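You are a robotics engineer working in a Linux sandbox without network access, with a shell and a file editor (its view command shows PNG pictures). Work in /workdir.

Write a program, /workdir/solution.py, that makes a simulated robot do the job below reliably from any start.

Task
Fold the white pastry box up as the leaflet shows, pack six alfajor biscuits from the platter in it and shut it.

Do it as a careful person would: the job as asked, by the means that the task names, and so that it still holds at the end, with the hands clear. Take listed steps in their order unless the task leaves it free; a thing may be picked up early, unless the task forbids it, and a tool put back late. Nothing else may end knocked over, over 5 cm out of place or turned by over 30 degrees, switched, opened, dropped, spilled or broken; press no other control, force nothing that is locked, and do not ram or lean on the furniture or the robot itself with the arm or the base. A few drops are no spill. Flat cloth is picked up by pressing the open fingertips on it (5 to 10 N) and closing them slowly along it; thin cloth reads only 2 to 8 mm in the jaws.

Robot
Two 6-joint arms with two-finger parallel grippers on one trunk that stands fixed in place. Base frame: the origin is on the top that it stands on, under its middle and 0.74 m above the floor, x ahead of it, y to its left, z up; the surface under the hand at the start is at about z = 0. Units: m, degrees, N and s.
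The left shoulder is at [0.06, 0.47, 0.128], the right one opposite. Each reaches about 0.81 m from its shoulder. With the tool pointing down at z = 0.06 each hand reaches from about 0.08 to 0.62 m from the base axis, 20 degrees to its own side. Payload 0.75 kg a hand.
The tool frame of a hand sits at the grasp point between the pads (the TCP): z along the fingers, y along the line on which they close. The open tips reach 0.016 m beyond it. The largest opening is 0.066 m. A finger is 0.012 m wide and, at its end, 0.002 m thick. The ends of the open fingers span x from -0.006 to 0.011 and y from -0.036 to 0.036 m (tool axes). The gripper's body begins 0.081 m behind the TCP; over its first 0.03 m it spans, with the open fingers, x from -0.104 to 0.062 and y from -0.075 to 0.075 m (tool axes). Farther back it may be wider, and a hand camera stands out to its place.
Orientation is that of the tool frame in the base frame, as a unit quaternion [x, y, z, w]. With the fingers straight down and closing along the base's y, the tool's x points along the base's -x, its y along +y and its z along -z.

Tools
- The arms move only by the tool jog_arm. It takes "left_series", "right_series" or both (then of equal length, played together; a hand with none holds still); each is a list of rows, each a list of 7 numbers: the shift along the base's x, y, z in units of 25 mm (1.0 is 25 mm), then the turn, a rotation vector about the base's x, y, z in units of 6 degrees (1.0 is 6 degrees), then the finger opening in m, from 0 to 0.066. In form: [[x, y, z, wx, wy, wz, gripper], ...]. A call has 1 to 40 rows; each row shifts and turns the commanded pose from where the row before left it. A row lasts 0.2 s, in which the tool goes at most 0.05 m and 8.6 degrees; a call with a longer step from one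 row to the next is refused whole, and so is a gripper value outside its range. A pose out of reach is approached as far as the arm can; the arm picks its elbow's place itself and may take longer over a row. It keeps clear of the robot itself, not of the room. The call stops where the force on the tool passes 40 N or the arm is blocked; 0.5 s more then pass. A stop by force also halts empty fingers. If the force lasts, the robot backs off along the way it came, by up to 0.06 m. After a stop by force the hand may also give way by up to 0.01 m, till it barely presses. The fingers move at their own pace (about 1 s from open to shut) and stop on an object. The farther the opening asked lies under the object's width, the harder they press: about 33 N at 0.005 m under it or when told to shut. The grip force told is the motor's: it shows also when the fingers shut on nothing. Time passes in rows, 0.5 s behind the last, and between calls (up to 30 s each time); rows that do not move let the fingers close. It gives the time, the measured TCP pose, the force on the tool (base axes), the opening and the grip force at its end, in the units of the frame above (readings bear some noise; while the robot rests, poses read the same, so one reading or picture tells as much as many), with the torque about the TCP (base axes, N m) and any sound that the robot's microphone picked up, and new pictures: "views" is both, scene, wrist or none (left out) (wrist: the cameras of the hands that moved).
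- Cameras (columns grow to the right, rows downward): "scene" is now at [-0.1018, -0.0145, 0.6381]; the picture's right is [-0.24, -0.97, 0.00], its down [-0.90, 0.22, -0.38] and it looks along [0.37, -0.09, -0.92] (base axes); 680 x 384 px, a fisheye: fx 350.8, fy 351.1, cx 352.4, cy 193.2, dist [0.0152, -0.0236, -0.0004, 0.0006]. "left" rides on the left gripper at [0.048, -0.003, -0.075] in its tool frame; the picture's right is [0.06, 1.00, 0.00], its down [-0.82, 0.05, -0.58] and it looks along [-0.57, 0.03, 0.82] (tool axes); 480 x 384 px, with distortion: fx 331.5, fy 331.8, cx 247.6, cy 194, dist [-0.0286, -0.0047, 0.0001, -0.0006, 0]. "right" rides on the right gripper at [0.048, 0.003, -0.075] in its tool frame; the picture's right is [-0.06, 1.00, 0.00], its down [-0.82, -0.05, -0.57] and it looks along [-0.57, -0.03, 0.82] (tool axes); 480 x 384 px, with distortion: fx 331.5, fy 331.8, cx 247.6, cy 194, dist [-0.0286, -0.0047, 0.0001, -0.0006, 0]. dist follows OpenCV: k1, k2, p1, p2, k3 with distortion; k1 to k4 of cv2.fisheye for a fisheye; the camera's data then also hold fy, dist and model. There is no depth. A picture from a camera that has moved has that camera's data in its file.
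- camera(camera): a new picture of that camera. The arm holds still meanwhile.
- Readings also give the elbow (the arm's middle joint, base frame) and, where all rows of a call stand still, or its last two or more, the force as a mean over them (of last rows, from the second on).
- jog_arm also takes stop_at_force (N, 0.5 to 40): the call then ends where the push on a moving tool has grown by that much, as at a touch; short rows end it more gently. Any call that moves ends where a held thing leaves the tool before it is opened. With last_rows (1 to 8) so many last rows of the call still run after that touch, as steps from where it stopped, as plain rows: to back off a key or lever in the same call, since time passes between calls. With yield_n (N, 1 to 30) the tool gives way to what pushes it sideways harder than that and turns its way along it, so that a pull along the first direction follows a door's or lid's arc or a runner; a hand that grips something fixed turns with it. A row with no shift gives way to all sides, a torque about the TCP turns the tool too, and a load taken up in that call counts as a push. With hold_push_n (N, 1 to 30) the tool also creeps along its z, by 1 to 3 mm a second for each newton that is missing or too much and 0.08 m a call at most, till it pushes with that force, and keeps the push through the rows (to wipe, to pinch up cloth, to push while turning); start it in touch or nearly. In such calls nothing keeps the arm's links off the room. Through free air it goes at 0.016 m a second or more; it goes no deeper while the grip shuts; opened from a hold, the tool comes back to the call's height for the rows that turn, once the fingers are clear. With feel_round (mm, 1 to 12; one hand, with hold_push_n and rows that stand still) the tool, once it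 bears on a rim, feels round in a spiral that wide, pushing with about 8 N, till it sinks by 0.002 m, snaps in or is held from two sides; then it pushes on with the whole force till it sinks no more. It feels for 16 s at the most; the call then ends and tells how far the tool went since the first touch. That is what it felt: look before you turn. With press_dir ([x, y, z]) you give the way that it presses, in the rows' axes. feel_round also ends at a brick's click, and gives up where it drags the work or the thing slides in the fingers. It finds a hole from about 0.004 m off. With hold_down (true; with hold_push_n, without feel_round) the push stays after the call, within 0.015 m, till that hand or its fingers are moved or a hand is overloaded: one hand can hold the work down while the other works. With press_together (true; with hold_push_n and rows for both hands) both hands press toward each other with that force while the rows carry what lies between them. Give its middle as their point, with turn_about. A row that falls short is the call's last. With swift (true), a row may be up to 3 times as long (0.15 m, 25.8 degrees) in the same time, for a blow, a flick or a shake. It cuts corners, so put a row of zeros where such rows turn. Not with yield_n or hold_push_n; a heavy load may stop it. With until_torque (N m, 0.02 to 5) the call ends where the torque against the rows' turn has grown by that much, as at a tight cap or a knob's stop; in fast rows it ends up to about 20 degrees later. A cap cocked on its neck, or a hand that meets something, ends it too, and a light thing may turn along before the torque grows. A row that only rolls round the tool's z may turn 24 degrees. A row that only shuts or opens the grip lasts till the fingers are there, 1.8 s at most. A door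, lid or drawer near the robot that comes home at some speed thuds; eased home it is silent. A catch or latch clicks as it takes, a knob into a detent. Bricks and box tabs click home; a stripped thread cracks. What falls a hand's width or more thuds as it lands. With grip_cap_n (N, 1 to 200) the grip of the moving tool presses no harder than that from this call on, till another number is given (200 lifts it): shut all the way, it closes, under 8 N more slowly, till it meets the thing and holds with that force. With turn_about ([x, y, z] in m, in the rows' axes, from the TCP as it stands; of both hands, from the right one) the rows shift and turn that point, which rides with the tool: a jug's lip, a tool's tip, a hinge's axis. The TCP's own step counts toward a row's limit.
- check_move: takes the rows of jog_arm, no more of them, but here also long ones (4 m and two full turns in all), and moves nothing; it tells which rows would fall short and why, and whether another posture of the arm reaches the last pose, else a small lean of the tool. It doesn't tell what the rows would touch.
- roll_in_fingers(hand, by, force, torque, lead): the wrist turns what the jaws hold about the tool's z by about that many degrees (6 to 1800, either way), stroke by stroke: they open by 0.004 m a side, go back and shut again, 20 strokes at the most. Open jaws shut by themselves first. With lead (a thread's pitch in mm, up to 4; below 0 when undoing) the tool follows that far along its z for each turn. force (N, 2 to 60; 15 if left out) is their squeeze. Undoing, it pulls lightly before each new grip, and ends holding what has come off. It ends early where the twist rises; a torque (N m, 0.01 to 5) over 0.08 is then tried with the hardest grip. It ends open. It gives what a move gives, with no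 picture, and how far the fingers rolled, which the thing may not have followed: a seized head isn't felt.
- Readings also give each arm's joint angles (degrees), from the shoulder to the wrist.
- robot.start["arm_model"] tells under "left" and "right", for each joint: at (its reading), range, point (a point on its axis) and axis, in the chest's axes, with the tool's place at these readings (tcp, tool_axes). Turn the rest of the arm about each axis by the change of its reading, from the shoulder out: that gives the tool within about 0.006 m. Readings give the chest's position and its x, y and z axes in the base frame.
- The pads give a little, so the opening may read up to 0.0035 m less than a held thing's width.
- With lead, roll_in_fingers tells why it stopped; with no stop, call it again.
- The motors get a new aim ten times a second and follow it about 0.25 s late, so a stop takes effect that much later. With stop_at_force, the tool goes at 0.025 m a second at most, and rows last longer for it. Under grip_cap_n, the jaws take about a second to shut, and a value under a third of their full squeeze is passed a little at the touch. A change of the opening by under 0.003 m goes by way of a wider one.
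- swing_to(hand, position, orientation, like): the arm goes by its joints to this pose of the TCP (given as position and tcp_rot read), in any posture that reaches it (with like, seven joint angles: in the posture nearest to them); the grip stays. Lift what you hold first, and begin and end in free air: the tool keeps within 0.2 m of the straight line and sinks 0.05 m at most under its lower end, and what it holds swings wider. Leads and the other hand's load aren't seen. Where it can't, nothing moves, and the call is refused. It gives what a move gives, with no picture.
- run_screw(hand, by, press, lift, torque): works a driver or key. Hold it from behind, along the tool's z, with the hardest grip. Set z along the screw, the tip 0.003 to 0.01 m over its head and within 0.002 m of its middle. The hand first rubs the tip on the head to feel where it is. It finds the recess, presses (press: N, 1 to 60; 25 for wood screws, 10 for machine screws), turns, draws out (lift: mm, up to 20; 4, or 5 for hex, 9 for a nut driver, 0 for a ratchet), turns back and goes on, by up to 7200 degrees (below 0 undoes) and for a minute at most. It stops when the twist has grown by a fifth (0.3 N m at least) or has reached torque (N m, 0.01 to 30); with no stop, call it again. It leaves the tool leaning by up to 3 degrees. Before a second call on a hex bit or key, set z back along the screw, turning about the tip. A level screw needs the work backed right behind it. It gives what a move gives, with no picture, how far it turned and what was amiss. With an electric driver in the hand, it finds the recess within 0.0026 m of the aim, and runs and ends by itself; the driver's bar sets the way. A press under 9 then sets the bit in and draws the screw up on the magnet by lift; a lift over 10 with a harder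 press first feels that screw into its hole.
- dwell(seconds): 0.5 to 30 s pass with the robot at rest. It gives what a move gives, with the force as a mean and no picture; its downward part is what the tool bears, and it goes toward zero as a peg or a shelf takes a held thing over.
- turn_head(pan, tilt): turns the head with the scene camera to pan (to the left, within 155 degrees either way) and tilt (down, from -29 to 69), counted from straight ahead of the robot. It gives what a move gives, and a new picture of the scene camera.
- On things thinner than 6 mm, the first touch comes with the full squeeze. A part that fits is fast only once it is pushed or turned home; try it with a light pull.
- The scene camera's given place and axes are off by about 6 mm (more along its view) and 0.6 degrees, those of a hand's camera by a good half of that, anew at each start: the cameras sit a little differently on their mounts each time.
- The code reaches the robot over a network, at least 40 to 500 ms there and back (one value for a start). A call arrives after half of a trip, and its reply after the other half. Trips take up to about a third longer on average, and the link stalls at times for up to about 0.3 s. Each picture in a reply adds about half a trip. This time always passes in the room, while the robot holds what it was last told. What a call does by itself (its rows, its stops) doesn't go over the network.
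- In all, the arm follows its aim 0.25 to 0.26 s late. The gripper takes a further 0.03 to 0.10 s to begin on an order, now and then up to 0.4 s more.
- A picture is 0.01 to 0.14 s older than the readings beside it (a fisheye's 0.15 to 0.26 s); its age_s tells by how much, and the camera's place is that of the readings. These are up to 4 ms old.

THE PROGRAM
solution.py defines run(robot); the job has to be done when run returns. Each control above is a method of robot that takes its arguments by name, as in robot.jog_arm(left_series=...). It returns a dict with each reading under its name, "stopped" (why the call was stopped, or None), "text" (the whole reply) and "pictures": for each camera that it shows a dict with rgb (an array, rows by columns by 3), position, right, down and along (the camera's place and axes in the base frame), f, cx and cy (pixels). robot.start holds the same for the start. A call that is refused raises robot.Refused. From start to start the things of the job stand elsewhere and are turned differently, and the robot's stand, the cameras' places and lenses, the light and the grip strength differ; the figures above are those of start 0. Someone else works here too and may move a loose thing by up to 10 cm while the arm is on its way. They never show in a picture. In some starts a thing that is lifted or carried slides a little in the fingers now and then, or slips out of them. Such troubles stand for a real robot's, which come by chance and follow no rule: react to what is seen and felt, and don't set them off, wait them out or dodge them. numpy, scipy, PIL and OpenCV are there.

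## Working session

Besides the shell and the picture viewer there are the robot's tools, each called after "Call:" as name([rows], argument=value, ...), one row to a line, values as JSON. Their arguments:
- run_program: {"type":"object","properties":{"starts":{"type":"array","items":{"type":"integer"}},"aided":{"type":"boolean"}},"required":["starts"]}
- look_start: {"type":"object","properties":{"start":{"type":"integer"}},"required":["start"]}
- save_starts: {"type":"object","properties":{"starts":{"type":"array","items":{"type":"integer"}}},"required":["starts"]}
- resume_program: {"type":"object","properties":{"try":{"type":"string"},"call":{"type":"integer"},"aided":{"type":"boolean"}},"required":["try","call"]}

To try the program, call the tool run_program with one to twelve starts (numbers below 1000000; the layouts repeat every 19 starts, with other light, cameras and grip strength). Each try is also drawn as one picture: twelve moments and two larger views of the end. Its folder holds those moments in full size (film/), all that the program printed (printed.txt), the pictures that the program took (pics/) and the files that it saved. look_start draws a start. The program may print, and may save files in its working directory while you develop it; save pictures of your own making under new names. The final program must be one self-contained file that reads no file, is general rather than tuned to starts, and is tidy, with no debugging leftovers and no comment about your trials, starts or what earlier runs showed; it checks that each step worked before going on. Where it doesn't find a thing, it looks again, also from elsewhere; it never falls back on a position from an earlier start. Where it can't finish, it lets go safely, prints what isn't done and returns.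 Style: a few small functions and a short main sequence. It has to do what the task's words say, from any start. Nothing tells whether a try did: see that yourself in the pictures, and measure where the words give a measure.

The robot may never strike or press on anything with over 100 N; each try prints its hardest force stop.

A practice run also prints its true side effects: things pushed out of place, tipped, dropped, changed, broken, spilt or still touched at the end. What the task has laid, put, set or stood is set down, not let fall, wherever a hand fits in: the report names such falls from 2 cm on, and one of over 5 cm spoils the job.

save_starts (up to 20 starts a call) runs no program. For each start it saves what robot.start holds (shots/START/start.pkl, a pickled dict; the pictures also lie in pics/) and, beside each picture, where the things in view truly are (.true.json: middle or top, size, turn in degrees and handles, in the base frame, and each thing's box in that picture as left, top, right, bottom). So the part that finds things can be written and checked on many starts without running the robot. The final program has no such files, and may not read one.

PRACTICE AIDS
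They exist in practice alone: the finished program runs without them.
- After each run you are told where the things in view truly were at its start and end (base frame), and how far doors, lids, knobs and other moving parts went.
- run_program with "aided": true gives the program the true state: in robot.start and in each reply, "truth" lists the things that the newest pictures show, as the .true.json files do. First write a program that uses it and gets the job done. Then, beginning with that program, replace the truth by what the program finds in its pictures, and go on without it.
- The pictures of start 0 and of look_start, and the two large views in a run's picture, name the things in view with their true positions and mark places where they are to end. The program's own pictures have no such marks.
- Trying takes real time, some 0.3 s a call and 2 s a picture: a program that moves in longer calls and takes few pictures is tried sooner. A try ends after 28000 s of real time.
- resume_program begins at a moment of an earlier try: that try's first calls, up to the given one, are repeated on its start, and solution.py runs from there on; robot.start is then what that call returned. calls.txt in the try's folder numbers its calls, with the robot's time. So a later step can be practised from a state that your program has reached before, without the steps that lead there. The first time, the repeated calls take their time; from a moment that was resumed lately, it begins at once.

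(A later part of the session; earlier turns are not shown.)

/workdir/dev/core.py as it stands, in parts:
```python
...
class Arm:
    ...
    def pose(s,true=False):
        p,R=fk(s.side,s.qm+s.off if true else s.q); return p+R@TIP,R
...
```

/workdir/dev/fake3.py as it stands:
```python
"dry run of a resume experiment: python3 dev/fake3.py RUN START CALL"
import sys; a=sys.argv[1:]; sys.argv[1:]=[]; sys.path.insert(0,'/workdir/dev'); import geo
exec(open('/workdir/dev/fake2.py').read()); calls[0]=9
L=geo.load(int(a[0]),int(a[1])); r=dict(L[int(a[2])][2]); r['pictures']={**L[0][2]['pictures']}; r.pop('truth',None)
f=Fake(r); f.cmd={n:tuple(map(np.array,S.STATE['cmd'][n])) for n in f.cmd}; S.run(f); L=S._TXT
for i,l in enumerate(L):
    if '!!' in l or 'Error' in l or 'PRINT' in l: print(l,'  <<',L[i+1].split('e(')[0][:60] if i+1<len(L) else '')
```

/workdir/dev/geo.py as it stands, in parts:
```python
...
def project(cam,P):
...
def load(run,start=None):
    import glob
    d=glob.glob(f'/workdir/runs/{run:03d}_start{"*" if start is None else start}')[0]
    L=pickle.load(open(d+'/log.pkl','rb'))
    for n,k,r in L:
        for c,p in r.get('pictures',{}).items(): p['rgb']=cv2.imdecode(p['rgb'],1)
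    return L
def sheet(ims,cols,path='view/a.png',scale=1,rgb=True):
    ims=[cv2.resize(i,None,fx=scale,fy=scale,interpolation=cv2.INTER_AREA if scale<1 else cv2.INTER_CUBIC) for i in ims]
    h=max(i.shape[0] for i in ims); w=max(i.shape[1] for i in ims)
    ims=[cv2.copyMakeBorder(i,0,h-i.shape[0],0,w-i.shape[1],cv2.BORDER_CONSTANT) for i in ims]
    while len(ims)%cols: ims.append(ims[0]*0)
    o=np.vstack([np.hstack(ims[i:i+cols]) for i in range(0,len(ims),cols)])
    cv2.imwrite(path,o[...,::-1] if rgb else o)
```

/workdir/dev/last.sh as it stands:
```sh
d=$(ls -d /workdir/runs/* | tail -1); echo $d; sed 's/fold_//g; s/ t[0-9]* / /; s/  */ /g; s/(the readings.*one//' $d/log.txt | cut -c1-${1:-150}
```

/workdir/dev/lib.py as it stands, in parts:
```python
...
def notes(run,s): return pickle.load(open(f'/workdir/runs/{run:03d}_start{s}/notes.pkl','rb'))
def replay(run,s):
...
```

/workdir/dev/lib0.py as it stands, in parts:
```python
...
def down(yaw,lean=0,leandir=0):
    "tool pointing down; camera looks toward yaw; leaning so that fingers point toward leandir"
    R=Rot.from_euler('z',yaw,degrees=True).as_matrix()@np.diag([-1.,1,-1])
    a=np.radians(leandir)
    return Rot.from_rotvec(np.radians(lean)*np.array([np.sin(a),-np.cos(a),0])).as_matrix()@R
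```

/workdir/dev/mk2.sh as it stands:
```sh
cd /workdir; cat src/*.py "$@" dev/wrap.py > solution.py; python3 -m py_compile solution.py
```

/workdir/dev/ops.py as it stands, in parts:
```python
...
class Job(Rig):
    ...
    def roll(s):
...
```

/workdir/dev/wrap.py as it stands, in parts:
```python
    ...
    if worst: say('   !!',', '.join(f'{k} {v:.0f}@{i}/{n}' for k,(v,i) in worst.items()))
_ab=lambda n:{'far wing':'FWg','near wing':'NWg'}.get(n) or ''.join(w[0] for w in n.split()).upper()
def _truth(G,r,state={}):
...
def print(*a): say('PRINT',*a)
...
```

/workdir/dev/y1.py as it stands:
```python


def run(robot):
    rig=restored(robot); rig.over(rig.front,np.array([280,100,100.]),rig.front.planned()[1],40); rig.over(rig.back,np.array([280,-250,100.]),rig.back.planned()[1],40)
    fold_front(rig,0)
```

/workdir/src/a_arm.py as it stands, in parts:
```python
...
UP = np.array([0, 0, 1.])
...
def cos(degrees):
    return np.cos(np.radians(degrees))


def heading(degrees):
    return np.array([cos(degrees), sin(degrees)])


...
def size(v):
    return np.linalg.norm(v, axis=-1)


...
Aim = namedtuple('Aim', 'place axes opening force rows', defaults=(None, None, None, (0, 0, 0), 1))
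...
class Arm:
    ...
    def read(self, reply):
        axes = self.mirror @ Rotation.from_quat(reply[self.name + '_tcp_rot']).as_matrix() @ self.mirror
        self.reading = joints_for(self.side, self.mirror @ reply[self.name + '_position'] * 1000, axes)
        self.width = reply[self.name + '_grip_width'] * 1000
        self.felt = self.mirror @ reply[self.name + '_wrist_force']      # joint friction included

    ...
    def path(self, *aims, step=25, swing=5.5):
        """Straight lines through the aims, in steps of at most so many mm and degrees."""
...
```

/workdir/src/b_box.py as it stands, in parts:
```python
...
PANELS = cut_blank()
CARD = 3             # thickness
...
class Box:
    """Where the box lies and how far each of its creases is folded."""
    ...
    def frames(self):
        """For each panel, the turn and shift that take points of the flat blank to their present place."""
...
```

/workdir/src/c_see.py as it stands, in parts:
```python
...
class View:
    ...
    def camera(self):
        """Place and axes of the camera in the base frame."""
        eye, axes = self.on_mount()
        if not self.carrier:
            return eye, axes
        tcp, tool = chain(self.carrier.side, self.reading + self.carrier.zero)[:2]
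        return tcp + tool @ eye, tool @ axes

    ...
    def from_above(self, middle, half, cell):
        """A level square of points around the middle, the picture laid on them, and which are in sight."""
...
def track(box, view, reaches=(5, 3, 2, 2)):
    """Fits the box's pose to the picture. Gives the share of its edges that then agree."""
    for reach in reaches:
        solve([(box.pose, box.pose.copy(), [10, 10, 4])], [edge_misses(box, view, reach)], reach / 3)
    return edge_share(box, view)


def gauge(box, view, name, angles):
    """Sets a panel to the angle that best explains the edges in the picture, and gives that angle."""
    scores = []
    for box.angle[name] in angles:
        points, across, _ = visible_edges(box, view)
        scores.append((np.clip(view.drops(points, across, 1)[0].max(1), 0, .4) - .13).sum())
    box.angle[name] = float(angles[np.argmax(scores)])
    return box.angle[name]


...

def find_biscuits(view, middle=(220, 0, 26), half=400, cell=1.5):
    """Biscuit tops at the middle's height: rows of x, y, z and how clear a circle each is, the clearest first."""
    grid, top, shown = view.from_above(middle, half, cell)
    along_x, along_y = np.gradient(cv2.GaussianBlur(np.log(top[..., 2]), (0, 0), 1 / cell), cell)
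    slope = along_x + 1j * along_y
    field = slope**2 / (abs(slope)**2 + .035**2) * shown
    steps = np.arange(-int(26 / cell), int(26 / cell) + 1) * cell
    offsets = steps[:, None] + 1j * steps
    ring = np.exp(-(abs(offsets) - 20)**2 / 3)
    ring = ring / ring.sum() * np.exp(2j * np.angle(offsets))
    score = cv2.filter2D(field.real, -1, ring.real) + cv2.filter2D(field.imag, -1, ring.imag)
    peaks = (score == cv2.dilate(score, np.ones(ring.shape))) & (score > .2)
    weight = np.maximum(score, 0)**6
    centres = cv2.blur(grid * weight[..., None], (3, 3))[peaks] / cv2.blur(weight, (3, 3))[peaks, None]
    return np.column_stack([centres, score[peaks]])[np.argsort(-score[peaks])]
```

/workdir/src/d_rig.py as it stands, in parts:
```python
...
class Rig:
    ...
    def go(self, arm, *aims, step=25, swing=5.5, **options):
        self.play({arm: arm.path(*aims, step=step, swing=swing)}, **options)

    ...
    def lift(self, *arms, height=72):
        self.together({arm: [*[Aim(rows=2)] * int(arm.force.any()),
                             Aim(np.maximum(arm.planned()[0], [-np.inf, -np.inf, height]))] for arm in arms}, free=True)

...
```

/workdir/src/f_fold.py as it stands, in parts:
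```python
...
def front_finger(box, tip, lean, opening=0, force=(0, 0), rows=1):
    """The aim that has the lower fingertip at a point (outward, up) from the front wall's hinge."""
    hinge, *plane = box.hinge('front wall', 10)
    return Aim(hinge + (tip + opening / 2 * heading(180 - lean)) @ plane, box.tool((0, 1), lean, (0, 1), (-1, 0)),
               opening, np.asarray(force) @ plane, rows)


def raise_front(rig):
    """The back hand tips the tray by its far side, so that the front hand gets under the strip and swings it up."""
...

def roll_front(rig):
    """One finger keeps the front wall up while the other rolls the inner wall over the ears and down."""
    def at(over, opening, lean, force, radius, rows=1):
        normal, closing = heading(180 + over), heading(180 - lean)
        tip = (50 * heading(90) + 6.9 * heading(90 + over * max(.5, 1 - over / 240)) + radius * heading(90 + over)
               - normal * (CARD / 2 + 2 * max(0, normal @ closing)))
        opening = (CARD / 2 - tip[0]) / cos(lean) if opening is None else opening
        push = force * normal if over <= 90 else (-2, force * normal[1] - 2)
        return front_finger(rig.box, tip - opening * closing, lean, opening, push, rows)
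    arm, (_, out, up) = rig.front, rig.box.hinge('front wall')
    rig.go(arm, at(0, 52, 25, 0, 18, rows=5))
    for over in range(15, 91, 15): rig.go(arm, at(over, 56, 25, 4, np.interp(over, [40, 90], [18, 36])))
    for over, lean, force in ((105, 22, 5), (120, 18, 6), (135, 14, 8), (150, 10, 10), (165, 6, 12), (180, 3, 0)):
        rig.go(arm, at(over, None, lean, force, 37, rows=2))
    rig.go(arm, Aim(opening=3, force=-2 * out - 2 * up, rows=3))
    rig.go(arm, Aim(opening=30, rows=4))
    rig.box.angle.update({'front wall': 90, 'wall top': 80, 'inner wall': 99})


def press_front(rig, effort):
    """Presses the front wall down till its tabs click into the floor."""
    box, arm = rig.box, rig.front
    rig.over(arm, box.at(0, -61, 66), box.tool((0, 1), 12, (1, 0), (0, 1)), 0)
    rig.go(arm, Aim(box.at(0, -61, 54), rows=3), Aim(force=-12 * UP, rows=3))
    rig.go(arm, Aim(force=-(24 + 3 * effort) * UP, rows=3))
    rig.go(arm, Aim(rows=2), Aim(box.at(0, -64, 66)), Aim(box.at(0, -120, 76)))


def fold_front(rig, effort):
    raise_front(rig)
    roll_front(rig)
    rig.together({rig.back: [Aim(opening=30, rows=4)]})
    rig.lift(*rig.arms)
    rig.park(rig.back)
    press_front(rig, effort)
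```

```bash
cd /workdir; cat dev/geo.py | head -40; python3 - <<'E'
import sys; sys.path.insert(0,'dev'); import geo
L=geo.load(50,13)
for c in (22,25):
    r=L[c][2]
    print(c,r['right_position'],r['right_grip_width'],r['right_grip_force'])
    for x in r['truth']:
        if any(k in x['name'] for k in ('inner','top','front')): print({k:v for k,v in x.items() if k not in('box','boxes')})
E
```

```text
import numpy as np, cv2, pickle, json
def project(cam,P):
    P=np.asarray(P,float); d=P-np.asarray(cam['position'])
    x,y,z=d@np.asarray(cam['right']),d@np.asarray(cam['down']),d@np.asarray(cam['along'])
    k=cam['dist']
    if cam['model']=='fisheye':
        r=np.hypot(x,y)+1e-12; t=np.arctan2(r,z); s=t*(1+k[0]*t**2+k[1]*t**4+k[2]*t**6+k[3]*t**8)/r
        a,b=x*s,y*s
    else:
        x=x/z;y=y/z; r2=x*x+y*y; s=1+k[0]*r2+k[1]*r2**2+k[4]*r2**3
        a=x*s+2*k[2]*x*y+k[3]*(r2+2*x*x); b=y*s+k[2]*(r2+2*y*y)+2*k[3]*x*y
    return np.stack([cam['f']*a+cam['cx'],cam['fy']*b+cam['cy']],-1)
def truth(s):
    T={}
    for c in ('scene','left','right'):
        for x in json.load(open(f'shots/{s}/pics/000_{c}.true.json'))['things']: T[x['name']]=x
    return T
def load(run,start=None):
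    import glob
    d=glob.glob(f'/workdir/runs/{run:03d}_start{"*" if start is None else start}')[0]
    L=pickle.load(open(d+'/log.pkl','rb'))
    for n,k,r in L:
        for c,p in r.get('pictures',{}).items(): p['rgb']=cv2.imdecode(p['rgb'],1)
    return L
def sheet(ims,cols,path='view/a.png',scale=1,rgb=True):
    ims=[cv2.resize(i,None,fx=scale,fy=scale,interpolation=cv2.INTER_AREA if scale<1 else cv2.INTER_CUBIC) for i in ims]
    h=max(i.shape[0] for i in ims); w=max(i.shape[1] for i in ims)
    ims=[cv2.copyMakeBorder(i,0,h-i.shape[0],0,w-i.shape[1],cv2.BORDER_CONSTANT) for i in ims]
    while len(ims)%cols: ims.append(ims[0]*0)
    o=np.vstack([np.hstack(ims[i:i+cols]) for i in range(0,len(ims),cols)])
    cv2.imwrite(path,o[...,::-1] if rgb else o)
22 [0.2275, 0.0763, 0.0321] 0.0292 1.8
{'name': 'white pastry box front wall', 'centre': [0.227, 0.075, 0.027], 'moves': 'turns', 'axis': [-1.0, 0.01, 0.0], 'pivot': [0.227, 0.076, 0.002], 'now': 88.7, 'shut_open': [90.0, 0.0]}
{'name': 'white pastry box inner wall', 'centre': [0.227, 0.093, 0.029], 'handles': [[0.227, 0.1, 0.014]], 'moves': 'turns', 'axis': [-1.0, 0.01, 0.0], 'pivot': [0.227, 0.082, 0.051], 'now': 56.7, 'shut_open': [90.0, 0.0]}
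{'name': 'white pastry box wall top', 'centre': [0.227, 0.078, 0.051], 'moves': 'turns', 'axis': [-1.0, 0.01, 0.0], 'pivot': [0.227, 0.075, 0.052], 'now': 97.6, 'shut_open': [90.0, 0.0]}
{'name': 'white pastry box left front ear', 'centre': [0.168, 0.08, 0.027], 'handles': [[0.19, 0.079, 0.016]], 'moves': 'turns', 'axis': [0.0, 0.0, 1.0], 'pivot': [0.138, 0.081, 0.027], 'now': 89.5, 'shut_open': [90.0, 0.0]}
{'name': 'white pastry box right front ear', 'centre': [0.287, 0.078, 0.027], 'handles': [[0.264, 0.079, 0.022]], 'moves': 'turns', 'axis': [0.0, 0.0, -1.0], 'pivot': [0.316, 0.078, 0.027], 'now': 89.5, 'shut_open': [90.0, 0.0]}
25 [0.2272, 0.0732, 0.0327] 0.0209 30.0
{'name': 'white pastry box inner wall', 'centre': [0.228, 0.086, 0.028], 'handles': [[0.228, 0.092, 0.013]], 'moves': 'turns', 'axis': [-1.0, -0.02, 0.0], 'pivot': [0.228, 0.077, 0.051], 'now': 64.4, 'shut_open': [90.0, 0.0]}
{'name': 'white pastry box front wall', 'centre': [0.228, 0.071, 0.027], 'moves': 'turns', 'axis': [-1.0, -0.02, 0.0], 'pivot': [0.228, 0.071, 0.002], 'now': 88.8, 'shut_open': [90.0, 0.0]}
{'name': 'white pastry box wall top', 'centre': [0.228, 0.074, 0.051], 'moves': 'turns', 'axis': [-1.0, -0.02, 0.0], 'pivot': [0.228, 0.07, 0.052], 'now': 95.5, 'shut_open': [90.0, 0.0]}
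{'name': 'white pastry box left front ear', 'centre': [0.169, 0.073, 0.027], 'handles': [[0.191, 0.073, 0.017]], 'moves': 'turns', 'axis': [0.0, 0.0, 1.0], 'pivot': [0.139, 0.073, 0.027], 'now': 89.5, 'shut_open': [90.0, 0.0]}
{'name': 'white pastry box right front ear', 'centre': [0.288, 0.075, 0.027], 'handles': [[0.265, 0.075, 0.022]], 'moves': 'turns', 'axis': [0.0, 0.0, -1.0], 'pivot': [0.317, 0.076, 0.027], 'now': 89.5, 'shut_open': [90.0, 0.0]}
```

View /workdir/runs/050_start13/film.png

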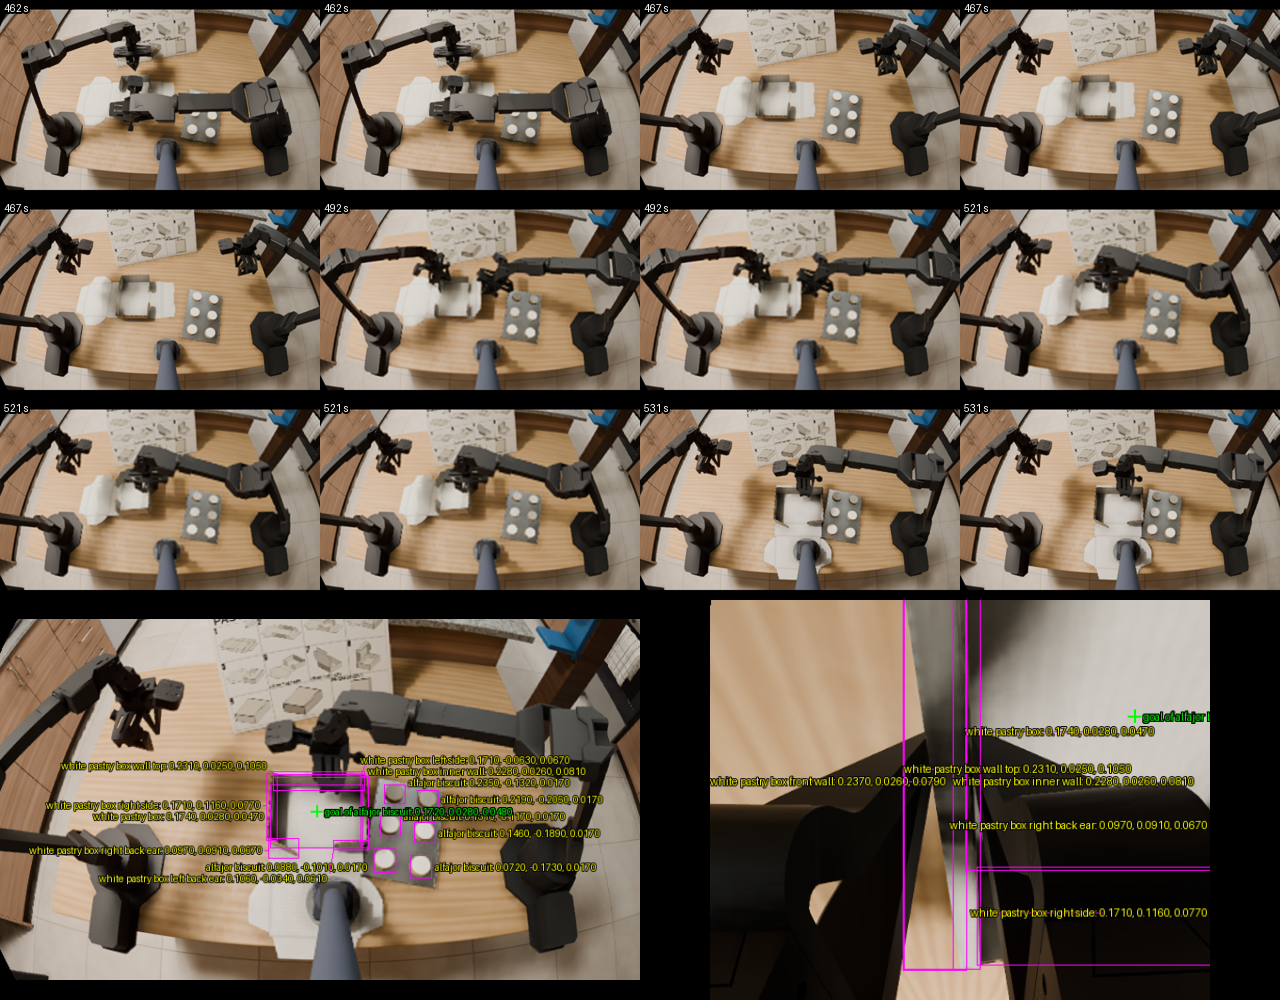

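```bash
cd /workdir; python3 - <<'E'
s=open('src/f_fold.py').read()
i=s.index('def roll_front'); j=s.index('def press_front')
s=s[:i]+'''def roll_front(rig):
    """One finger keeps the front wall up while the other rolls the inner wall over the ears and down."""
    def at(over, radius, lean, opening=None, rows=1):
        normal, closing = heading(180 + over), heading(180 - lean)
        tip = (50 * heading(90) + 6.9 * heading(90 + over * max(.5, 1 - over / 240)) + radius * heading(90 + over)
               - normal * (CARD / 2 + 2 * max(0, normal @ closing)))
        opening = opening or (CARD / 2 - tip[0]) / cos(lean)
        return front_finger(rig.box, tip - opening * closing, lean, opening, 3 * normal, rows)
    arm = rig.front
    rig.go(arm, at(0, 18, 25, 52, rows=5))
    for over in range(15, 91, 15): rig.go(arm, at(over, np.interp(over, [45, 90], [18, 37]), 25, 56))
    for over, radius, lean in ((105, 39, 22), (120, 40, 17), (135, 40, 12), (150, 33, 8), (165, 27, 5), (180, 23, 3)):
        rig.go(arm, at(over, radius, lean, rows=2))
    rig.go(arm, Aim(opening=0, rows=3))
    rig.go(arm, Aim(opening=15, rows=2))
    rig.go(arm, at(180, 40, 3, 15, rows=3))
    rig.go(arm, Aim(opening=0, rows=3))
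    rig.go(arm, Aim(force=-12 * UP, rows=3))
    rig.go(arm, Aim(rows=2), Aim(opening=50, rows=3))
    rig.box.angle.update({'front wall': 90, 'wall top': 80, 'inner wall': 99})


'''+s[j:s.index('def fold_front')]+'''def fold_front(rig, effort):
    raise_front(rig)
    roll_front(rig)
    rig.lift(rig.front)
    rig.go(rig.back, Aim(opening=30, rows=4))
    rig.lift(rig.back)
'''
open('src/f_fold.py','w').write(s)
E
bash dev/mk2.sh dev/state.py dev/y1.py; python3 dev/fake3.py 044 13 181 2>&1 | cut -c1-150 | tail -5
```

```text
(no output)
```

Call:
resume_program(try="044_start13", call=181, aided=true)

```text
start 13: the program ran to its end; ended at 523 s after 34 calls; force stops 0; side effects: none; picture: runs/051_start13/film.png
truly, at the start (base frame, m): white pastry box middle [0.158, 0.119, 0.002], turned -115.0 degrees; alfajor biscuit middle [0.219, -0.205, 0.017], turned 58.0 degrees; white pastry box inside top [0.16, 0.119, 0.003], turned -115.0 degrees; alfajor biscuit middle [0.235, -0.132, 0.017], turned 8.0 degrees; alfajor biscuit middle [0.161, -0.117, 0.017], turned -92.0 degrees; alfajor biscuit middle [0.146, -0.189, 0.017], turned -42.0 degrees; alfajor biscuit middle [0.072, -0.173, 0.017], turned -142.0 degrees; alfajor biscuit middle [0.088, -0.101, 0.017], turned 168.0 degrees; white pastry box lid middle [0.32, 0.043, 0.002], turned to -0.0 degrees (shut 90.0, open 0.0); white pastry box right lid wing middle [0.279, -0.051, 0.002], turned to 0.0 degrees (shut 90.0, open 0.0); white pastry box back wall middle [0.241, 0.08, 0.002], turned to -0.0 degrees (shut 90.0, open 0.0); white pastry box lid flap middle [0.394, 0.009, 0.002], turned to 0.0 degrees (shut 90.0, open 0.0); white pastry box right back ear middle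 [0.193, -0.023, 0.002], turned to 0.0 degrees (shut 90.0, open 0.0); white pastry box left lid wing middle [0.366, 0.136, 0.002], turned to 0.0 degrees (shut 90.0, open 0.0); white pastry box left back ear middle [0.289, 0.184, 0.002], turned to 0.0 degrees (shut 90.0, open 0.0); white pastry box right side middle [0.11, 0.016, 0.002], turned to -0.0 degrees (shut 90.0, open 0.0)
truly, at the end (base frame, m): white pastry box middle [0.228, 0.136, 0.002], turned 1.0 degrees; alfajor biscuit middle [0.219, -0.205, 0.017], turned 58.0 degrees; white pastry box inside top [0.228, 0.138, 0.003], turned 1.0 degrees; alfajor biscuit middle [0.235, -0.132, 0.017], turned 8.0 degrees; alfajor biscuit middle [0.161, -0.117, 0.017], turned -92.0 degrees; alfajor biscuit middle [0.146, -0.189, 0.017], turned -42.0 degrees; alfajor biscuit middle [0.072, -0.173, 0.017], turned -142.0 degrees; alfajor biscuit middle [0.088, -0.101, 0.017], turned 168.0 degrees; white pastry box inner wall middle [0.229, 0.061, 0.061], turned to 38.5 degrees (shut 90.0, open 0.0); white pastry box wall top middle [0.23, 0.04, 0.044], turned to 55.1 degrees (shut 90.0, open 0.0); white pastry box right side middle [0.319, 0.138, 0.027], turned to 84.7 degrees (shut 90.0, open 0.0); white pastry box right back ear middle [0.29, 0.203, 0.029], turned to 85.1 degrees (shut 90.0, open 0.0); white pastry box front wall middle [0.23, 0.054, 0.021], turned to 51.5 degrees (shut 90.0, open 0.0); white pastry box right front ear middle [0.291, 0.073, 0.029], turned to 86.3 degrees (shut 90.0, open 0.0); white pastry box left side middle [0.135, 0.134, 0.026], turned to 82.2 degrees (shut 90.0, open 0.0); white pastry box back wall middle [0.226, 0.228, 0.002], turned to 0.1 degrees (shut 90.0, open 0.0)
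truly, parts that move: white pastry box lid turns from 90 (shut) to 0 (open) degrees: -0 at the start, -0 to -0 on the way, -0 at the end; white pastry box right lid wing turns from 90 (shut) to 0 (open) degrees: 0 at the start, 0 to 0.5 on the way, 0.5 at the end; white pastry box back wall turns from 90 (shut) to 0 (open) degrees: -0 at the start, -0 to 4.8 on the way, 0.1 at the end; white pastry box lid flap turns from 90 (shut) to 0 (open) degrees: 0 at the start, 0 to 0.5 on the way, 0.5 at the end; white pastry box right back ear turns from 90 (shut) to 0 (open) degrees: 0 at the start, 0 to 85.1 on the way, 85.1 at the end; white pastry box left lid wing turns from 90 (shut) to 0 (open) degrees: 0 at the start, 0 to 0.4 on the way, 0.4 at the end; white pastry box left back ear turns from 90 (shut) to 0 (open) degrees: 0 at the start, 0 to 86.1 on the way, 86.1 at the end; white pastry box right side turns from 90 (shut) to 0 (open) degrees: -0 at the start, -0 to 92 on the way, 84.7 at the end
```

```bash
cd /workdir; bash dev/last.sh | tail -n +13
```

```text
11 front>raise_front F(219 -52 77) e(-0.1 1.4 0.1) f(-4 12 -0) g0 | FW=70 NFE=86
12 front>roll_front F(219 -45 65) e(0.5 -0.6 3.0) f(5 -11 -1) g52 | FFE=89 FW=85 NFE=89 WT=5 IW=4
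13 front>roll_front F(219 -50 65) e(-0.1 1.4 0.8) f(-2 9 1) g56 | FFE=90 FW=89
14 front>roll_front F(218 -56 63) e(-0.1 1.4 0.1) f(-5 14 3) g55 | FFE=92 FW=91 NFE=91 WT=12 IW=8
15 front>roll_front F(218 -61 59) e(-0.2 1.1 1.3) f(-5 16 4) g55 | FFE=106 NFE=96 WT=23 IW=11
16 front>roll_front F(218 -71 58) e(0.0 3.1 -3.2) f(-5 18 2) g55 | FFE=112 NFE=97 WT=46
17 front>roll_front F(218 -81 53) e(1.2 1.9 -0.4) f(-4 18 4) g55 | FFE=115 FW=92 NFE=100 WT=57 IW=13 B(229 -143 181)
18 front>roll_front F(218 -89 45) e(2.2 1.0 2.7) f(-4 14 7) g56 | FFE=113 FW=91 NS=84 NFE=101 WT=61 IW=23
19 front>roll_front F(218 -93 37) e(2.3 0.3 6.3) f(-2 14 7) g49 | FFE=99 NS=86 NFE=100 WT=71 IW=24
20 front>roll_front F(218 -91 30) e(2.2 0.4 1.1) f(-4 12 3) g45 | FFE=90 FW=90 NS=90 NFE=93 WT=96 IW=22
21 front>roll_front F(218 -89 23) e(1.4 -1.8 4.0) f(-4 11 3) g38 | NFE=92 WT=98 IW=32
23 front>roll_front F(218 -83 24) e(1.2 -1.4 0.5) f(-1 2 2) g27 | NFE=90 WT=97 IW=51 B(229 -139 180)
24 front>roll_front F(218 -78 26) e(2.3 -1.2 6.0) f(-4 14 -5) g19 | FS=92 FW=89 T=4 WT=96 IW=64 B(228 -138 179)
25 front>roll_front F(218 -75 28) e(2.6 -3.2 5.7) f(-3 13 -7) g18 | T=5
26 front>roll_front F(218 -75 28) e(2.3 -3.4 6.6) f(1 0 -2) g18 | WT=95 IW=65
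27 front>roll_front F(218 -75 28) e(2.1 -3.6 6.6) f(-1 1 -2) g18 | WT=94 IW=66
28 front>roll_front F(218 -72 11) e(2.0 -4.2 13.9) f(2 -11 10) g18 | FS=90 T=0 IW=67 B(228 -135 178)
29 front>roll_front F(218 -72 11) e(1.6 -4.5 14.2) f(-1 4 2) g18 | WT=93 IW=68
30 front>roll_front F(218 -72 11) e(1.5 -4.5 13.9) f(5 -13 19) g18 | WT=92 IW=69
31 front>roll_front F(218 -72 11) e(1.1 -7.3 18.4) f(-1 3 -4) g50 | FS=89 FFE=89 FW=86 NS=89 NFE=89 WT=79 IW=52
32 front>lift F(218 -72 72) e(0.7 -5.2 9.3) f(0 1 -5) g50 | FFE=87 FW=52 NFE=85 WT=55 IW=38
33 front K(317 -162 28) e(1.6 2.2 1.5) f(0 0 -6) g30 | FS=85 FFE=86
34 front>lift K(317 -162 72) e(1.8 0.9 1.4) f(0 0 -7) g30 | NS=82
```

```bash
cd /workdir; python3 - <<'E'
s=open('src/f_fold.py').read()
i=s.index('def roll_front'); j=s.index('def press_front')
s=s[:i]+'''def roll_front(rig):
    """Rolls the inner wall over the ears with the upper finger, then pinches its foot to the front wall."""
    def at(out, up, lean, opening, force=(0, 0), rows=1):
        return front_finger(rig.box, [out, up] - opening * heading(180 - lean), lean, opening, force, rows)
    arm = rig.front
    rig.go(arm, at(2, 75, 25, 54, rows=5))
    rig.go(arm, *[at(*tip, 25, 54, (-3, -1)) for tip in ((-5, 74), (-10, 73), (-15, 70), (-24, 66), (-34, 60), (-43, 53))])
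    for stage in ((-45, 40, 22, 50), (-41, 27, 17, 44), (-36, 15, 11, 38), (-30, 6, 5, 32), (-20, 4, 3, 22), (-9, 4, 2, 10)):
        rig.go(arm, at(*stage, (0, -6), rows=2))
    rig.go(arm, Aim(opening=0, force=arm.force, rows=3))
    rig.go(arm, Aim(rows=2), Aim(opening=50, rows=3))
    rig.box.angle.update({'front wall': 90, 'wall top': 80, 'inner wall': 99})


'''+s[j:]
open('src/f_fold.py','w').write(s)
E
bash dev/mk2.sh dev/state.py dev/y1.py; python3 dev/fake3.py 044 13 181 2>&1 | cut -c1-150 | tail -5
```

```text
   !! hands 18@1/2   << 17 t501 fold_front>roll_front F(217 -85 6) 
   !! hands 18@0/2   << 18 t502 fold_front>roll_front F(217 -80 5) 
```

Call:
resume_program(try="044_start13", call=181, aided=true)

```text
start 13: the program ran to its end; ended at 512 s after 24 calls; force stops 0; side effects: none; picture: runs/052_start13/film.png
truly, at the start (base frame, m): white pastry box middle [0.158, 0.119, 0.002], turned -115.0 degrees; alfajor biscuit middle [0.219, -0.205, 0.017], turned 58.0 degrees; white pastry box inside top [0.16, 0.119, 0.003], turned -115.0 degrees; alfajor biscuit middle [0.235, -0.132, 0.017], turned 8.0 degrees; alfajor biscuit middle [0.161, -0.117, 0.017], turned -92.0 degrees; alfajor biscuit middle [0.146, -0.189, 0.017], turned -42.0 degrees; alfajor biscuit middle [0.072, -0.173, 0.017], turned -142.0 degrees; alfajor biscuit middle [0.088, -0.101, 0.017], turned 168.0 degrees; white pastry box lid middle [0.32, 0.043, 0.002], turned to -0.0 degrees (shut 90.0, open 0.0); white pastry box right lid wing middle [0.279, -0.051, 0.002], turned to 0.0 degrees (shut 90.0, open 0.0); white pastry box back wall middle [0.241, 0.08, 0.002], turned to -0.0 degrees (shut 90.0, open 0.0); white pastry box lid flap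 middle [0.394, 0.009, 0.002], turned to 0.0 degrees (shut 90.0, open 0.0); white pastry box right back ear middle [0.193, -0.023, 0.002], turned to 0.0 degrees (shut 90.0, open 0.0); white pastry box left lid wing middle [0.366, 0.136, 0.002], turned to 0.0 degrees (shut 90.0, open 0.0); white pastry box left back ear middle [0.289, 0.184, 0.002], turned to 0.0 degrees (shut 90.0, open 0.0); white pastry box right side middle [0.11, 0.016, 0.002], turned to -0.0 degrees (shut 90.0, open 0.0)
truly, at the end (base frame, m): white pastry box middle [0.229, 0.137, 0.002], turned 1.0 degrees; alfajor biscuit middle [0.219, -0.205, 0.017], turned 58.0 degrees; white pastry box inside top [0.229, 0.139, 0.003], turned 1.0 degrees; alfajor biscuit middle [0.235, -0.132, 0.017], turned 8.0 degrees; alfajor biscuit middle [0.161, -0.117, 0.017], turned -92.0 degrees; alfajor biscuit middle [0.146, -0.189, 0.017], turned -42.0 degrees; alfajor biscuit middle [0.072, -0.173, 0.017], turned -142.0 degrees; alfajor biscuit middle [0.088, -0.101, 0.017], turned 168.0 degrees; white pastry box wall top middle [0.23, 0.074, 0.052], turned to 78.0 degrees (shut 90.0, open 0.0); white pastry box inner wall middle [0.23, 0.078, 0.028], turned to 101.0 degrees (shut 90.0, open 0.0); white pastry box front wall middle [0.23, 0.071, 0.027], turned to 89.6 degrees (shut 90.0, open 0.0); white pastry box right side middle [0.317, 0.139, 0.027], turned to 90.1 degrees (shut 90.0, open 0.0); white pastry box right back ear middle [0.288, 0.204, 0.026], turned to 85.1 degrees (shut 90.0, open 0.0); white pastry box right front ear middle [0.29, 0.075, 0.027], turned to 89.6 degrees (shut 90.0, open 0.0); white pastry box left side middle [0.139, 0.135, 0.027], turned to 89.3 degrees (shut 90.0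, open 0.0); white pastry box back wall middle [0.226, 0.229, 0.002], turned to 0.0 degrees (shut 90.0, open 0.0)
truly, parts that move: white pastry box lid turns from 90 (shut) to 0 (open) degrees: -0 at the start, -0 to -0 on the way, -0 at the end; white pastry box right lid wing turns from 90 (shut) to 0 (open) degrees: 0 at the start, 0 to 0.5 on the way, 0.5 at the end; white pastry box back wall turns from 90 (shut) to 0 (open) degrees: -0 at the start, -0 to 4.8 on the way, 0 at the end; white pastry box lid flap turns from 90 (shut) to 0 (open) degrees: 0 at the start, 0 to 0.5 on the way, 0.5 at the end; white pastry box right back ear turns from 90 (shut) to 0 (open) degrees: 0 at the start, 0 to 85.1 on the way, 85.1 at the end; white pastry box left lid wing turns from 90 (shut) to 0 (open) degrees: 0 at the start, 0 to 0.4 on the way, 0.4 at the end; white pastry box left back ear turns from 90 (shut) to 0 (open) degrees: 0 at the start, 0 to 86.1 on the way, 86.1 at the end; white pastry box right side turns from 90 (shut) to 0 (open) degrees: -0 at the start, -0 to 92 on the way, 90.1 at the end
```

```bash
cd /workdir; bash dev/last.sh | tail -n +14
```

```text
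12 front>roll_front F(219 -45 65) e(0.6 0.8 1.5) f(3 -10 -1) g54 | FFE=89 FW=86 NFE=89 WT=5 IW=4
13 front>roll_front F(218 -90 43) e(1.9 -0.4 6.8) f(-2 14 5) g54 | FFE=111 FW=91 NS=84 NFE=100 WT=60 IW=21
14 front>roll_front F(218 -93 32) e(1.0 0.7 -4.7) f(-3 11 3) g51 | FFE=90 FW=90 NS=90 NFE=92 WT=96
15 front>roll_front F(218 -92 22) e(-0.1 -0.5 -1.5) f(-4 12 4) g44 | FW=89 NFE=91 WT=98 IW=34
16 front>roll_front F(218 -89 13) e(-0.1 0.1 -3.3) f(-4 11 2) g38 | NFE=90 IW=51
17 front>roll_front F(218 -86 6) e(-1.2 -0.8 -3.2) f(-4 13 2) g32 | WT=97 IW=59
18 front>roll_front F(218 -81 5) e(-1.1 -2.7 -1.5) f(-4 10 2) g25 | WT=95 IW=65 B(229 -138 179)
19 front>roll_front F(218 -76 5) e(-0.9 -1.5 -0.9) f(3 -15 -3) g15 | WT=73 IW=100 B(228 -137 179)
20 front>roll_front F(218 -76 5) e(-1.2 1.2 -1.0) f(2 -8 -2) g8 | FW=90 WT=71 IW=109
21 front>roll_front F(218 -76 5) e(1.2 -1.7 3.2) f(6 -13 -1) g50 | NS=89 WT=77 IW=102
22 front>lift F(218 -76 72) e(1.0 -0.8 1.4) f(-1 1 -5) g50 | WT=78 IW=101
23 front K(317 -162 28) e(-0.1 0.7 0.3) f(1 0 -6) g30 | 
24 front>lift K(317 -162 72) e(-0.4 -0.5 1.3) f(-2 0 -6) g30 | 
```

```bash
cd /workdir; cat dev/lib.py; python3 - <<'E'
import sys,pickle; sys.path.insert(0,'dev'); import geo, numpy as np
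ims=[]
for s in (14,13):
    L=geo.load(44,s); N=pickle.load(open(f'runs/044_start{s}/notes.pkl','rb'))
    seen=set()
    for c,_,who,st in N:
        key=tuple(round(v/30) for k,v in sorted(st['truth'].items()) if k not in('pose','tilt') and abs(v)>15)
        if who==0 and key and key not in seen:
            seen.add(key); p=L[c][2]['pictures']['scene']; x,y=st['pose'][:2]
            u,v=geo.project(p,[x/1000,(y-30)*st['flip']/1000,0]).astype(int); ims.append(p['rgb'][v-62:v+62,u-110:u+110])
print(len(ims)); geo.sheet(ims[:16],4,scale=1.6)
E
```

```text
import sys,time,pickle,glob; sys.path.insert(0,'/workdir/dev')
import geo
for f in sorted(glob.glob('/workdir/src/[a-y]*.py')): exec(compile(open(f).read(),f,'exec'))
np.set_printoptions(suppress=True,linewidth=200,precision=2)
I=np.eye(3)
def notes(run,s): return pickle.load(open(f'/workdir/runs/{run:03d}_start{s}/notes.pkl','rb'))
def replay(run,s):
    "yields (call index, rig, view, note) for each picture taken"
    L=geo.load(run,s); N=notes(run,s); V={n[0]:n for n in N if n[1]=='view'}; rig=Rig(None,L[0][2],int(list(V.values())[-1][3]['flip']))
    for i,(n,k,r) in enumerate(L):
        if 'left_position' in r:
            for a in rig.arms: a.read(r)
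        if i in V:
            arm={0:None,1:rig.front,-1:rig.back}[V[i][2]]
            yield i,rig,View(r['pictures'][k['camera']],rig.mirror,arm.mount if arm else rig.head,rig.arms,arm),V[i][3]
def overlay(view,box,z=1):
    im=cv2.resize(view.lens['rgb'],None,fx=z,fy=z,interpolation=cv2.INTER_CUBIC)
    for u in view.pixels(visible_edges(box,view)[0]): cv2.circle(im,tuple(((u+.5)*z).astype(int).tolist()),1,(255,0,0),-1)
    return im
21
```

View /workdir/view/a.png

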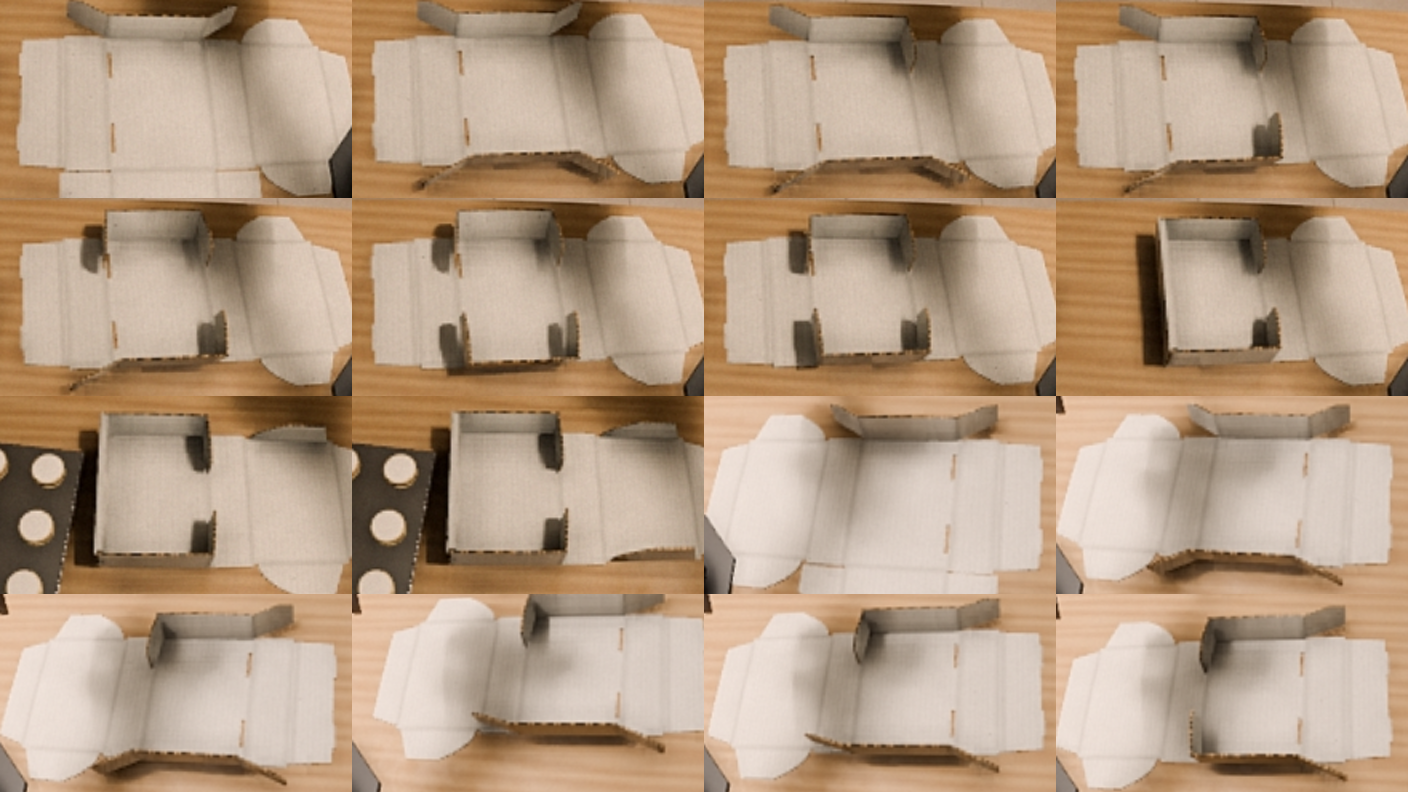

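```bash
cd /workdir; python3 - <<'E'
s=open('src/c_see.py').read()
i=s.index('def gauge'); j=s.index('def find_biscuits')
s=s[:i]+'''def paleness(view, middle, half, cell):
    """A level grid and, for each of its cells, how much it looks like white card (1) and not like wood (-1)."""
    grid, top, shown = view.from_above([*middle, 0], half, cell)
    tint = np.log(top[..., 0] / top[..., 2])
    table = shown & (abs(grid[..., 0] - 170) < 190) & (abs(grid[..., 1]) < 380)
    wood = np.percentile(tint[table], 75)
    bright = np.clip(top[..., 2] / np.median(top[table & (abs(tint - wood) < .1), 2]), 0, 1)
    pale = np.clip((wood - .24 - tint) / .12, -1, 1)
    return grid, np.float32(np.where(pale > 0, pale * (2 * bright - 1), pale) * shown)


def silhouette(box, eye, corner, cell, count):
    """How pale the box should look from the eye on a level grid. Cut edges are brown, outer faces dull."""
    image, faces = np.zeros((count, count), np.uint8), []
    for (axes, shift), (_, outline) in zip(box.frames().values(), PANELS.values()):
        rays = shift + outline @ axes[:, :2].T + CARD / 2 * axes[:, 2] - eye
        cells = ((eye - rays * eye[2] / rays[:, 2:])[:, :2] - corner[:2])[:, ::-1] / cell
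        faces.append((axes[2, 2] < .95, -size(rays.mean(0)), rays[0] @ axes[:, 2] < 0, np.int32(8 * cells)))
    for raised, _, inner, cells in sorted(faces, key=lambda face: face[:2]):
        cv2.fillPoly(image, [cells], 200 if inner else 70, cv2.LINE_AA, 3)
        if raised:
            cv2.polylines(image, [np.roll(cells, -1, 0)], False, 0, max(1, int(2 / cell)), cv2.LINE_AA, 3)
    return image / 200


def gauge(box, view, ranges):
    """Sets each of these panels to the angle in its range that best explains the picture."""
    grid, evidence = paleness(view, box.at(0, 50, 0)[:2], 300, 1)
    eye = view.camera()[0]
    for name in [*ranges] * 2:
        angles, scores = np.arange(*ranges[name], 3.), []
        for box.angle[name] in angles:
            scores.append((silhouette(box, eye, grid[0, 0], 1, len(grid)) * evidence).sum())
        box.angle[name] = angles[np.argmax(scores)]


def search(box, view):
    """Puts the box where its silhouette best covers pale card and leaves wood around it."""
    cell, margin, best = 4, 85, (-np.inf, None)
    grid, evidence = paleness(view, (220, 0), 560, cell)
    evidence = cv2.copyMakeBorder(evidence, *[margin] * 4, cv2.BORDER_CONSTANT)
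    for box.pose[2] in range(0, 360, 3):
        mask = silhouette(box, view.camera()[0], box.pose[:2] - cell * margin, cell, 2 * margin + 1)
        border = 1 - cv2.dilate(mask, np.ones((3, 3)))
        border *= cv2.dilate(mask, np.ones((11, 11)))
        scores = cv2.matchTemplate(evidence, np.float32(mask / mask.sum() - border / border.sum()), cv2.TM_CCORR)
        if scores.max() > best[0]:
            best = scores.max(), [*grid.reshape(-1, 3)[scores.argmax(), :2], box.pose[2]]
    box.pose[:] = best[1]


'''+s[j:]
open('src/c_see.py','w').write(s)
E
cat > dev/g1.py <<'E'
import sys; sys.path.insert(0,'/workdir/dev'); from lib import *
ab=lambda n:{'far wing':'FWg','near wing':'NWg'}.get(n) or ''.join(w[0] for w in n.split()).upper()
ims=[]
for s in map(int,sys.argv[2:]):
    seen=set()
    for i,rig,view,st in replay(int(sys.argv[1]),s):
        T={k:v for k,v in st['truth'].items() if k in PANELS}; key=tuple(round(v/10) for k,v in sorted(T.items()) if abs(v)>15)
        if view.carrier or not key or key in seen: continue
        seen.add(key); rig.head[:]=st['head']; box=Box(st['pose']); box.angle.update(T); sh=track(box,view)
        if sh<.4: search(box,view); sh=track(box,view,(6,4,3,2,2))
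        R={}
        for side in ('far','near'):
            R[side+' side']=(0,110)
            if T.get(side+' side',0)>30: R.update({f'{side} {e} ear':(-60,120) for e in('front','back')})
        if T.get('front wall',0)>30: R={'front wall':(0,95),'far wing':(0,130),'near wing':(0,130),'flap':(0,100)}
        t=time.time(); gauge(box,view,R)
        print(s,i,'%.2f %.1fs'%(sh,time.time()-t),' '.join(f'{ab(n)} {T.get(n,0):.0f}/{box.angle[n]-T.get(n,0):+.0f}' for n in R))
        g,e=paleness(view,box.at(0,50,0)[:2],300,1); sil=silhouette(box,view.camera()[0],g[0,0],1,len(g))
        ims.append(np.uint8(np.dstack([sil*255,e*127+127,e*127+127]))[130:500][::-1,::-1])
geo.sheet(ims[:12],3,scale=.75)
E
python3 dev/g1.py 44 14 13
```

```text
14 78 0.91 0.8s FS 84/+0 FFE -33/+0 FBE -33/+3 NS 0/-0
14 99 0.76 1.2s FS 83/+1 FFE -33/+0 FBE -33/+3 NS 82/-4 NFE -26/-4 NBE -26/+8
14 108 0.75 1.2s FS 82/-0 FFE -33/+0 FBE 87/+0 NS 82/-4 NFE -26/-34 NBE -26/+8
14 117 0.75 1.4s FS 82/-1 FFE -33/+0 FBE 87/+0 NS 80/-2 NFE -26/-31 NBE 86/+4
14 126 0.70 1.2s FS 73/+2 FFE 84/+3 FBE 87/+0 NS 80/-2 NFE -26/-13 NBE 86/+4
14 135 0.59 1.3s FS 73/+2 FFE 84/+3 FBE 87/+0 NS 75/-3 NFE 86/+4 NBE 86/-101
14 142 0.66 1.2s FS 85/+2 FFE 84/+3 FBE 87/-147 NS 83/-2 NFE 86/-125 NBE 86/+4
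14 170 0.61 0.8s FW 90/-6 FWg 0/+3 NWg 0/-0 F 0/+12
14 191 0.72 0.8s FW 90/-8 FWg 91/+2 NWg 1/-1 F 0/+6
14 206 0.58 0.8s FW 90/-8 FWg 91/+2 NWg 91/-4 F 0/+6
14 220 0.67 0.7s FW 90/+0 FWg 91/+2 NWg 90/-22 F 1/+5
13 92 0.77 0.8s FS 84/+24 FFE -31/+124 FBE -31/+109 NS 0/+9
13 113 0.64 1.2s FS 83/+25 FFE -31/+124 FBE -31/+109 NS 81/-0 NFE -24/-0 NBE -24/+21
13 122 0.62 1.2s FS 81/+27 FFE -31/+124 FBE 86/+4 NS 81/-0 NFE -23/-1 NBE -24/+21
13 130 0.60 1.3s FS 84/+24 FFE -24/+120 FBE 85/+2 NS 82/-1 NFE -23/+2 NBE 15/-0
13 136 0.64 1.3s FS 84/+24 FFE -24/+120 FBE 85/+5 NS 81/-0 NFE -23/+2 NBE 15/+0
13 151 0.57 1.3s FS 84/+24 FFE -24/+120 FBE 85/+2 NS 78/-0 NFE -23/-4 NBE 86/-2
13 166 0.64 1.3s FS 72/+36 FFE 86/+7 FBE 85/-4 NS 79/-1 NFE -23/+2 NBE 86/-2
13 175 0.59 1.2s FS 72/+36 FFE 86/+7 FBE 85/-4 NS 75/+0 NFE 85/+5 NBE 86/-2
13 182 0.67 1.2s FS 85/+23 FFE 86/+7 FBE 85/+2 NS 82/+2 NFE 85/+2 NBE 86/-5
13 206 0.13 0.8s FW 52/-16 FWg 0/+74 NWg 0/+12 F 0/+56
```

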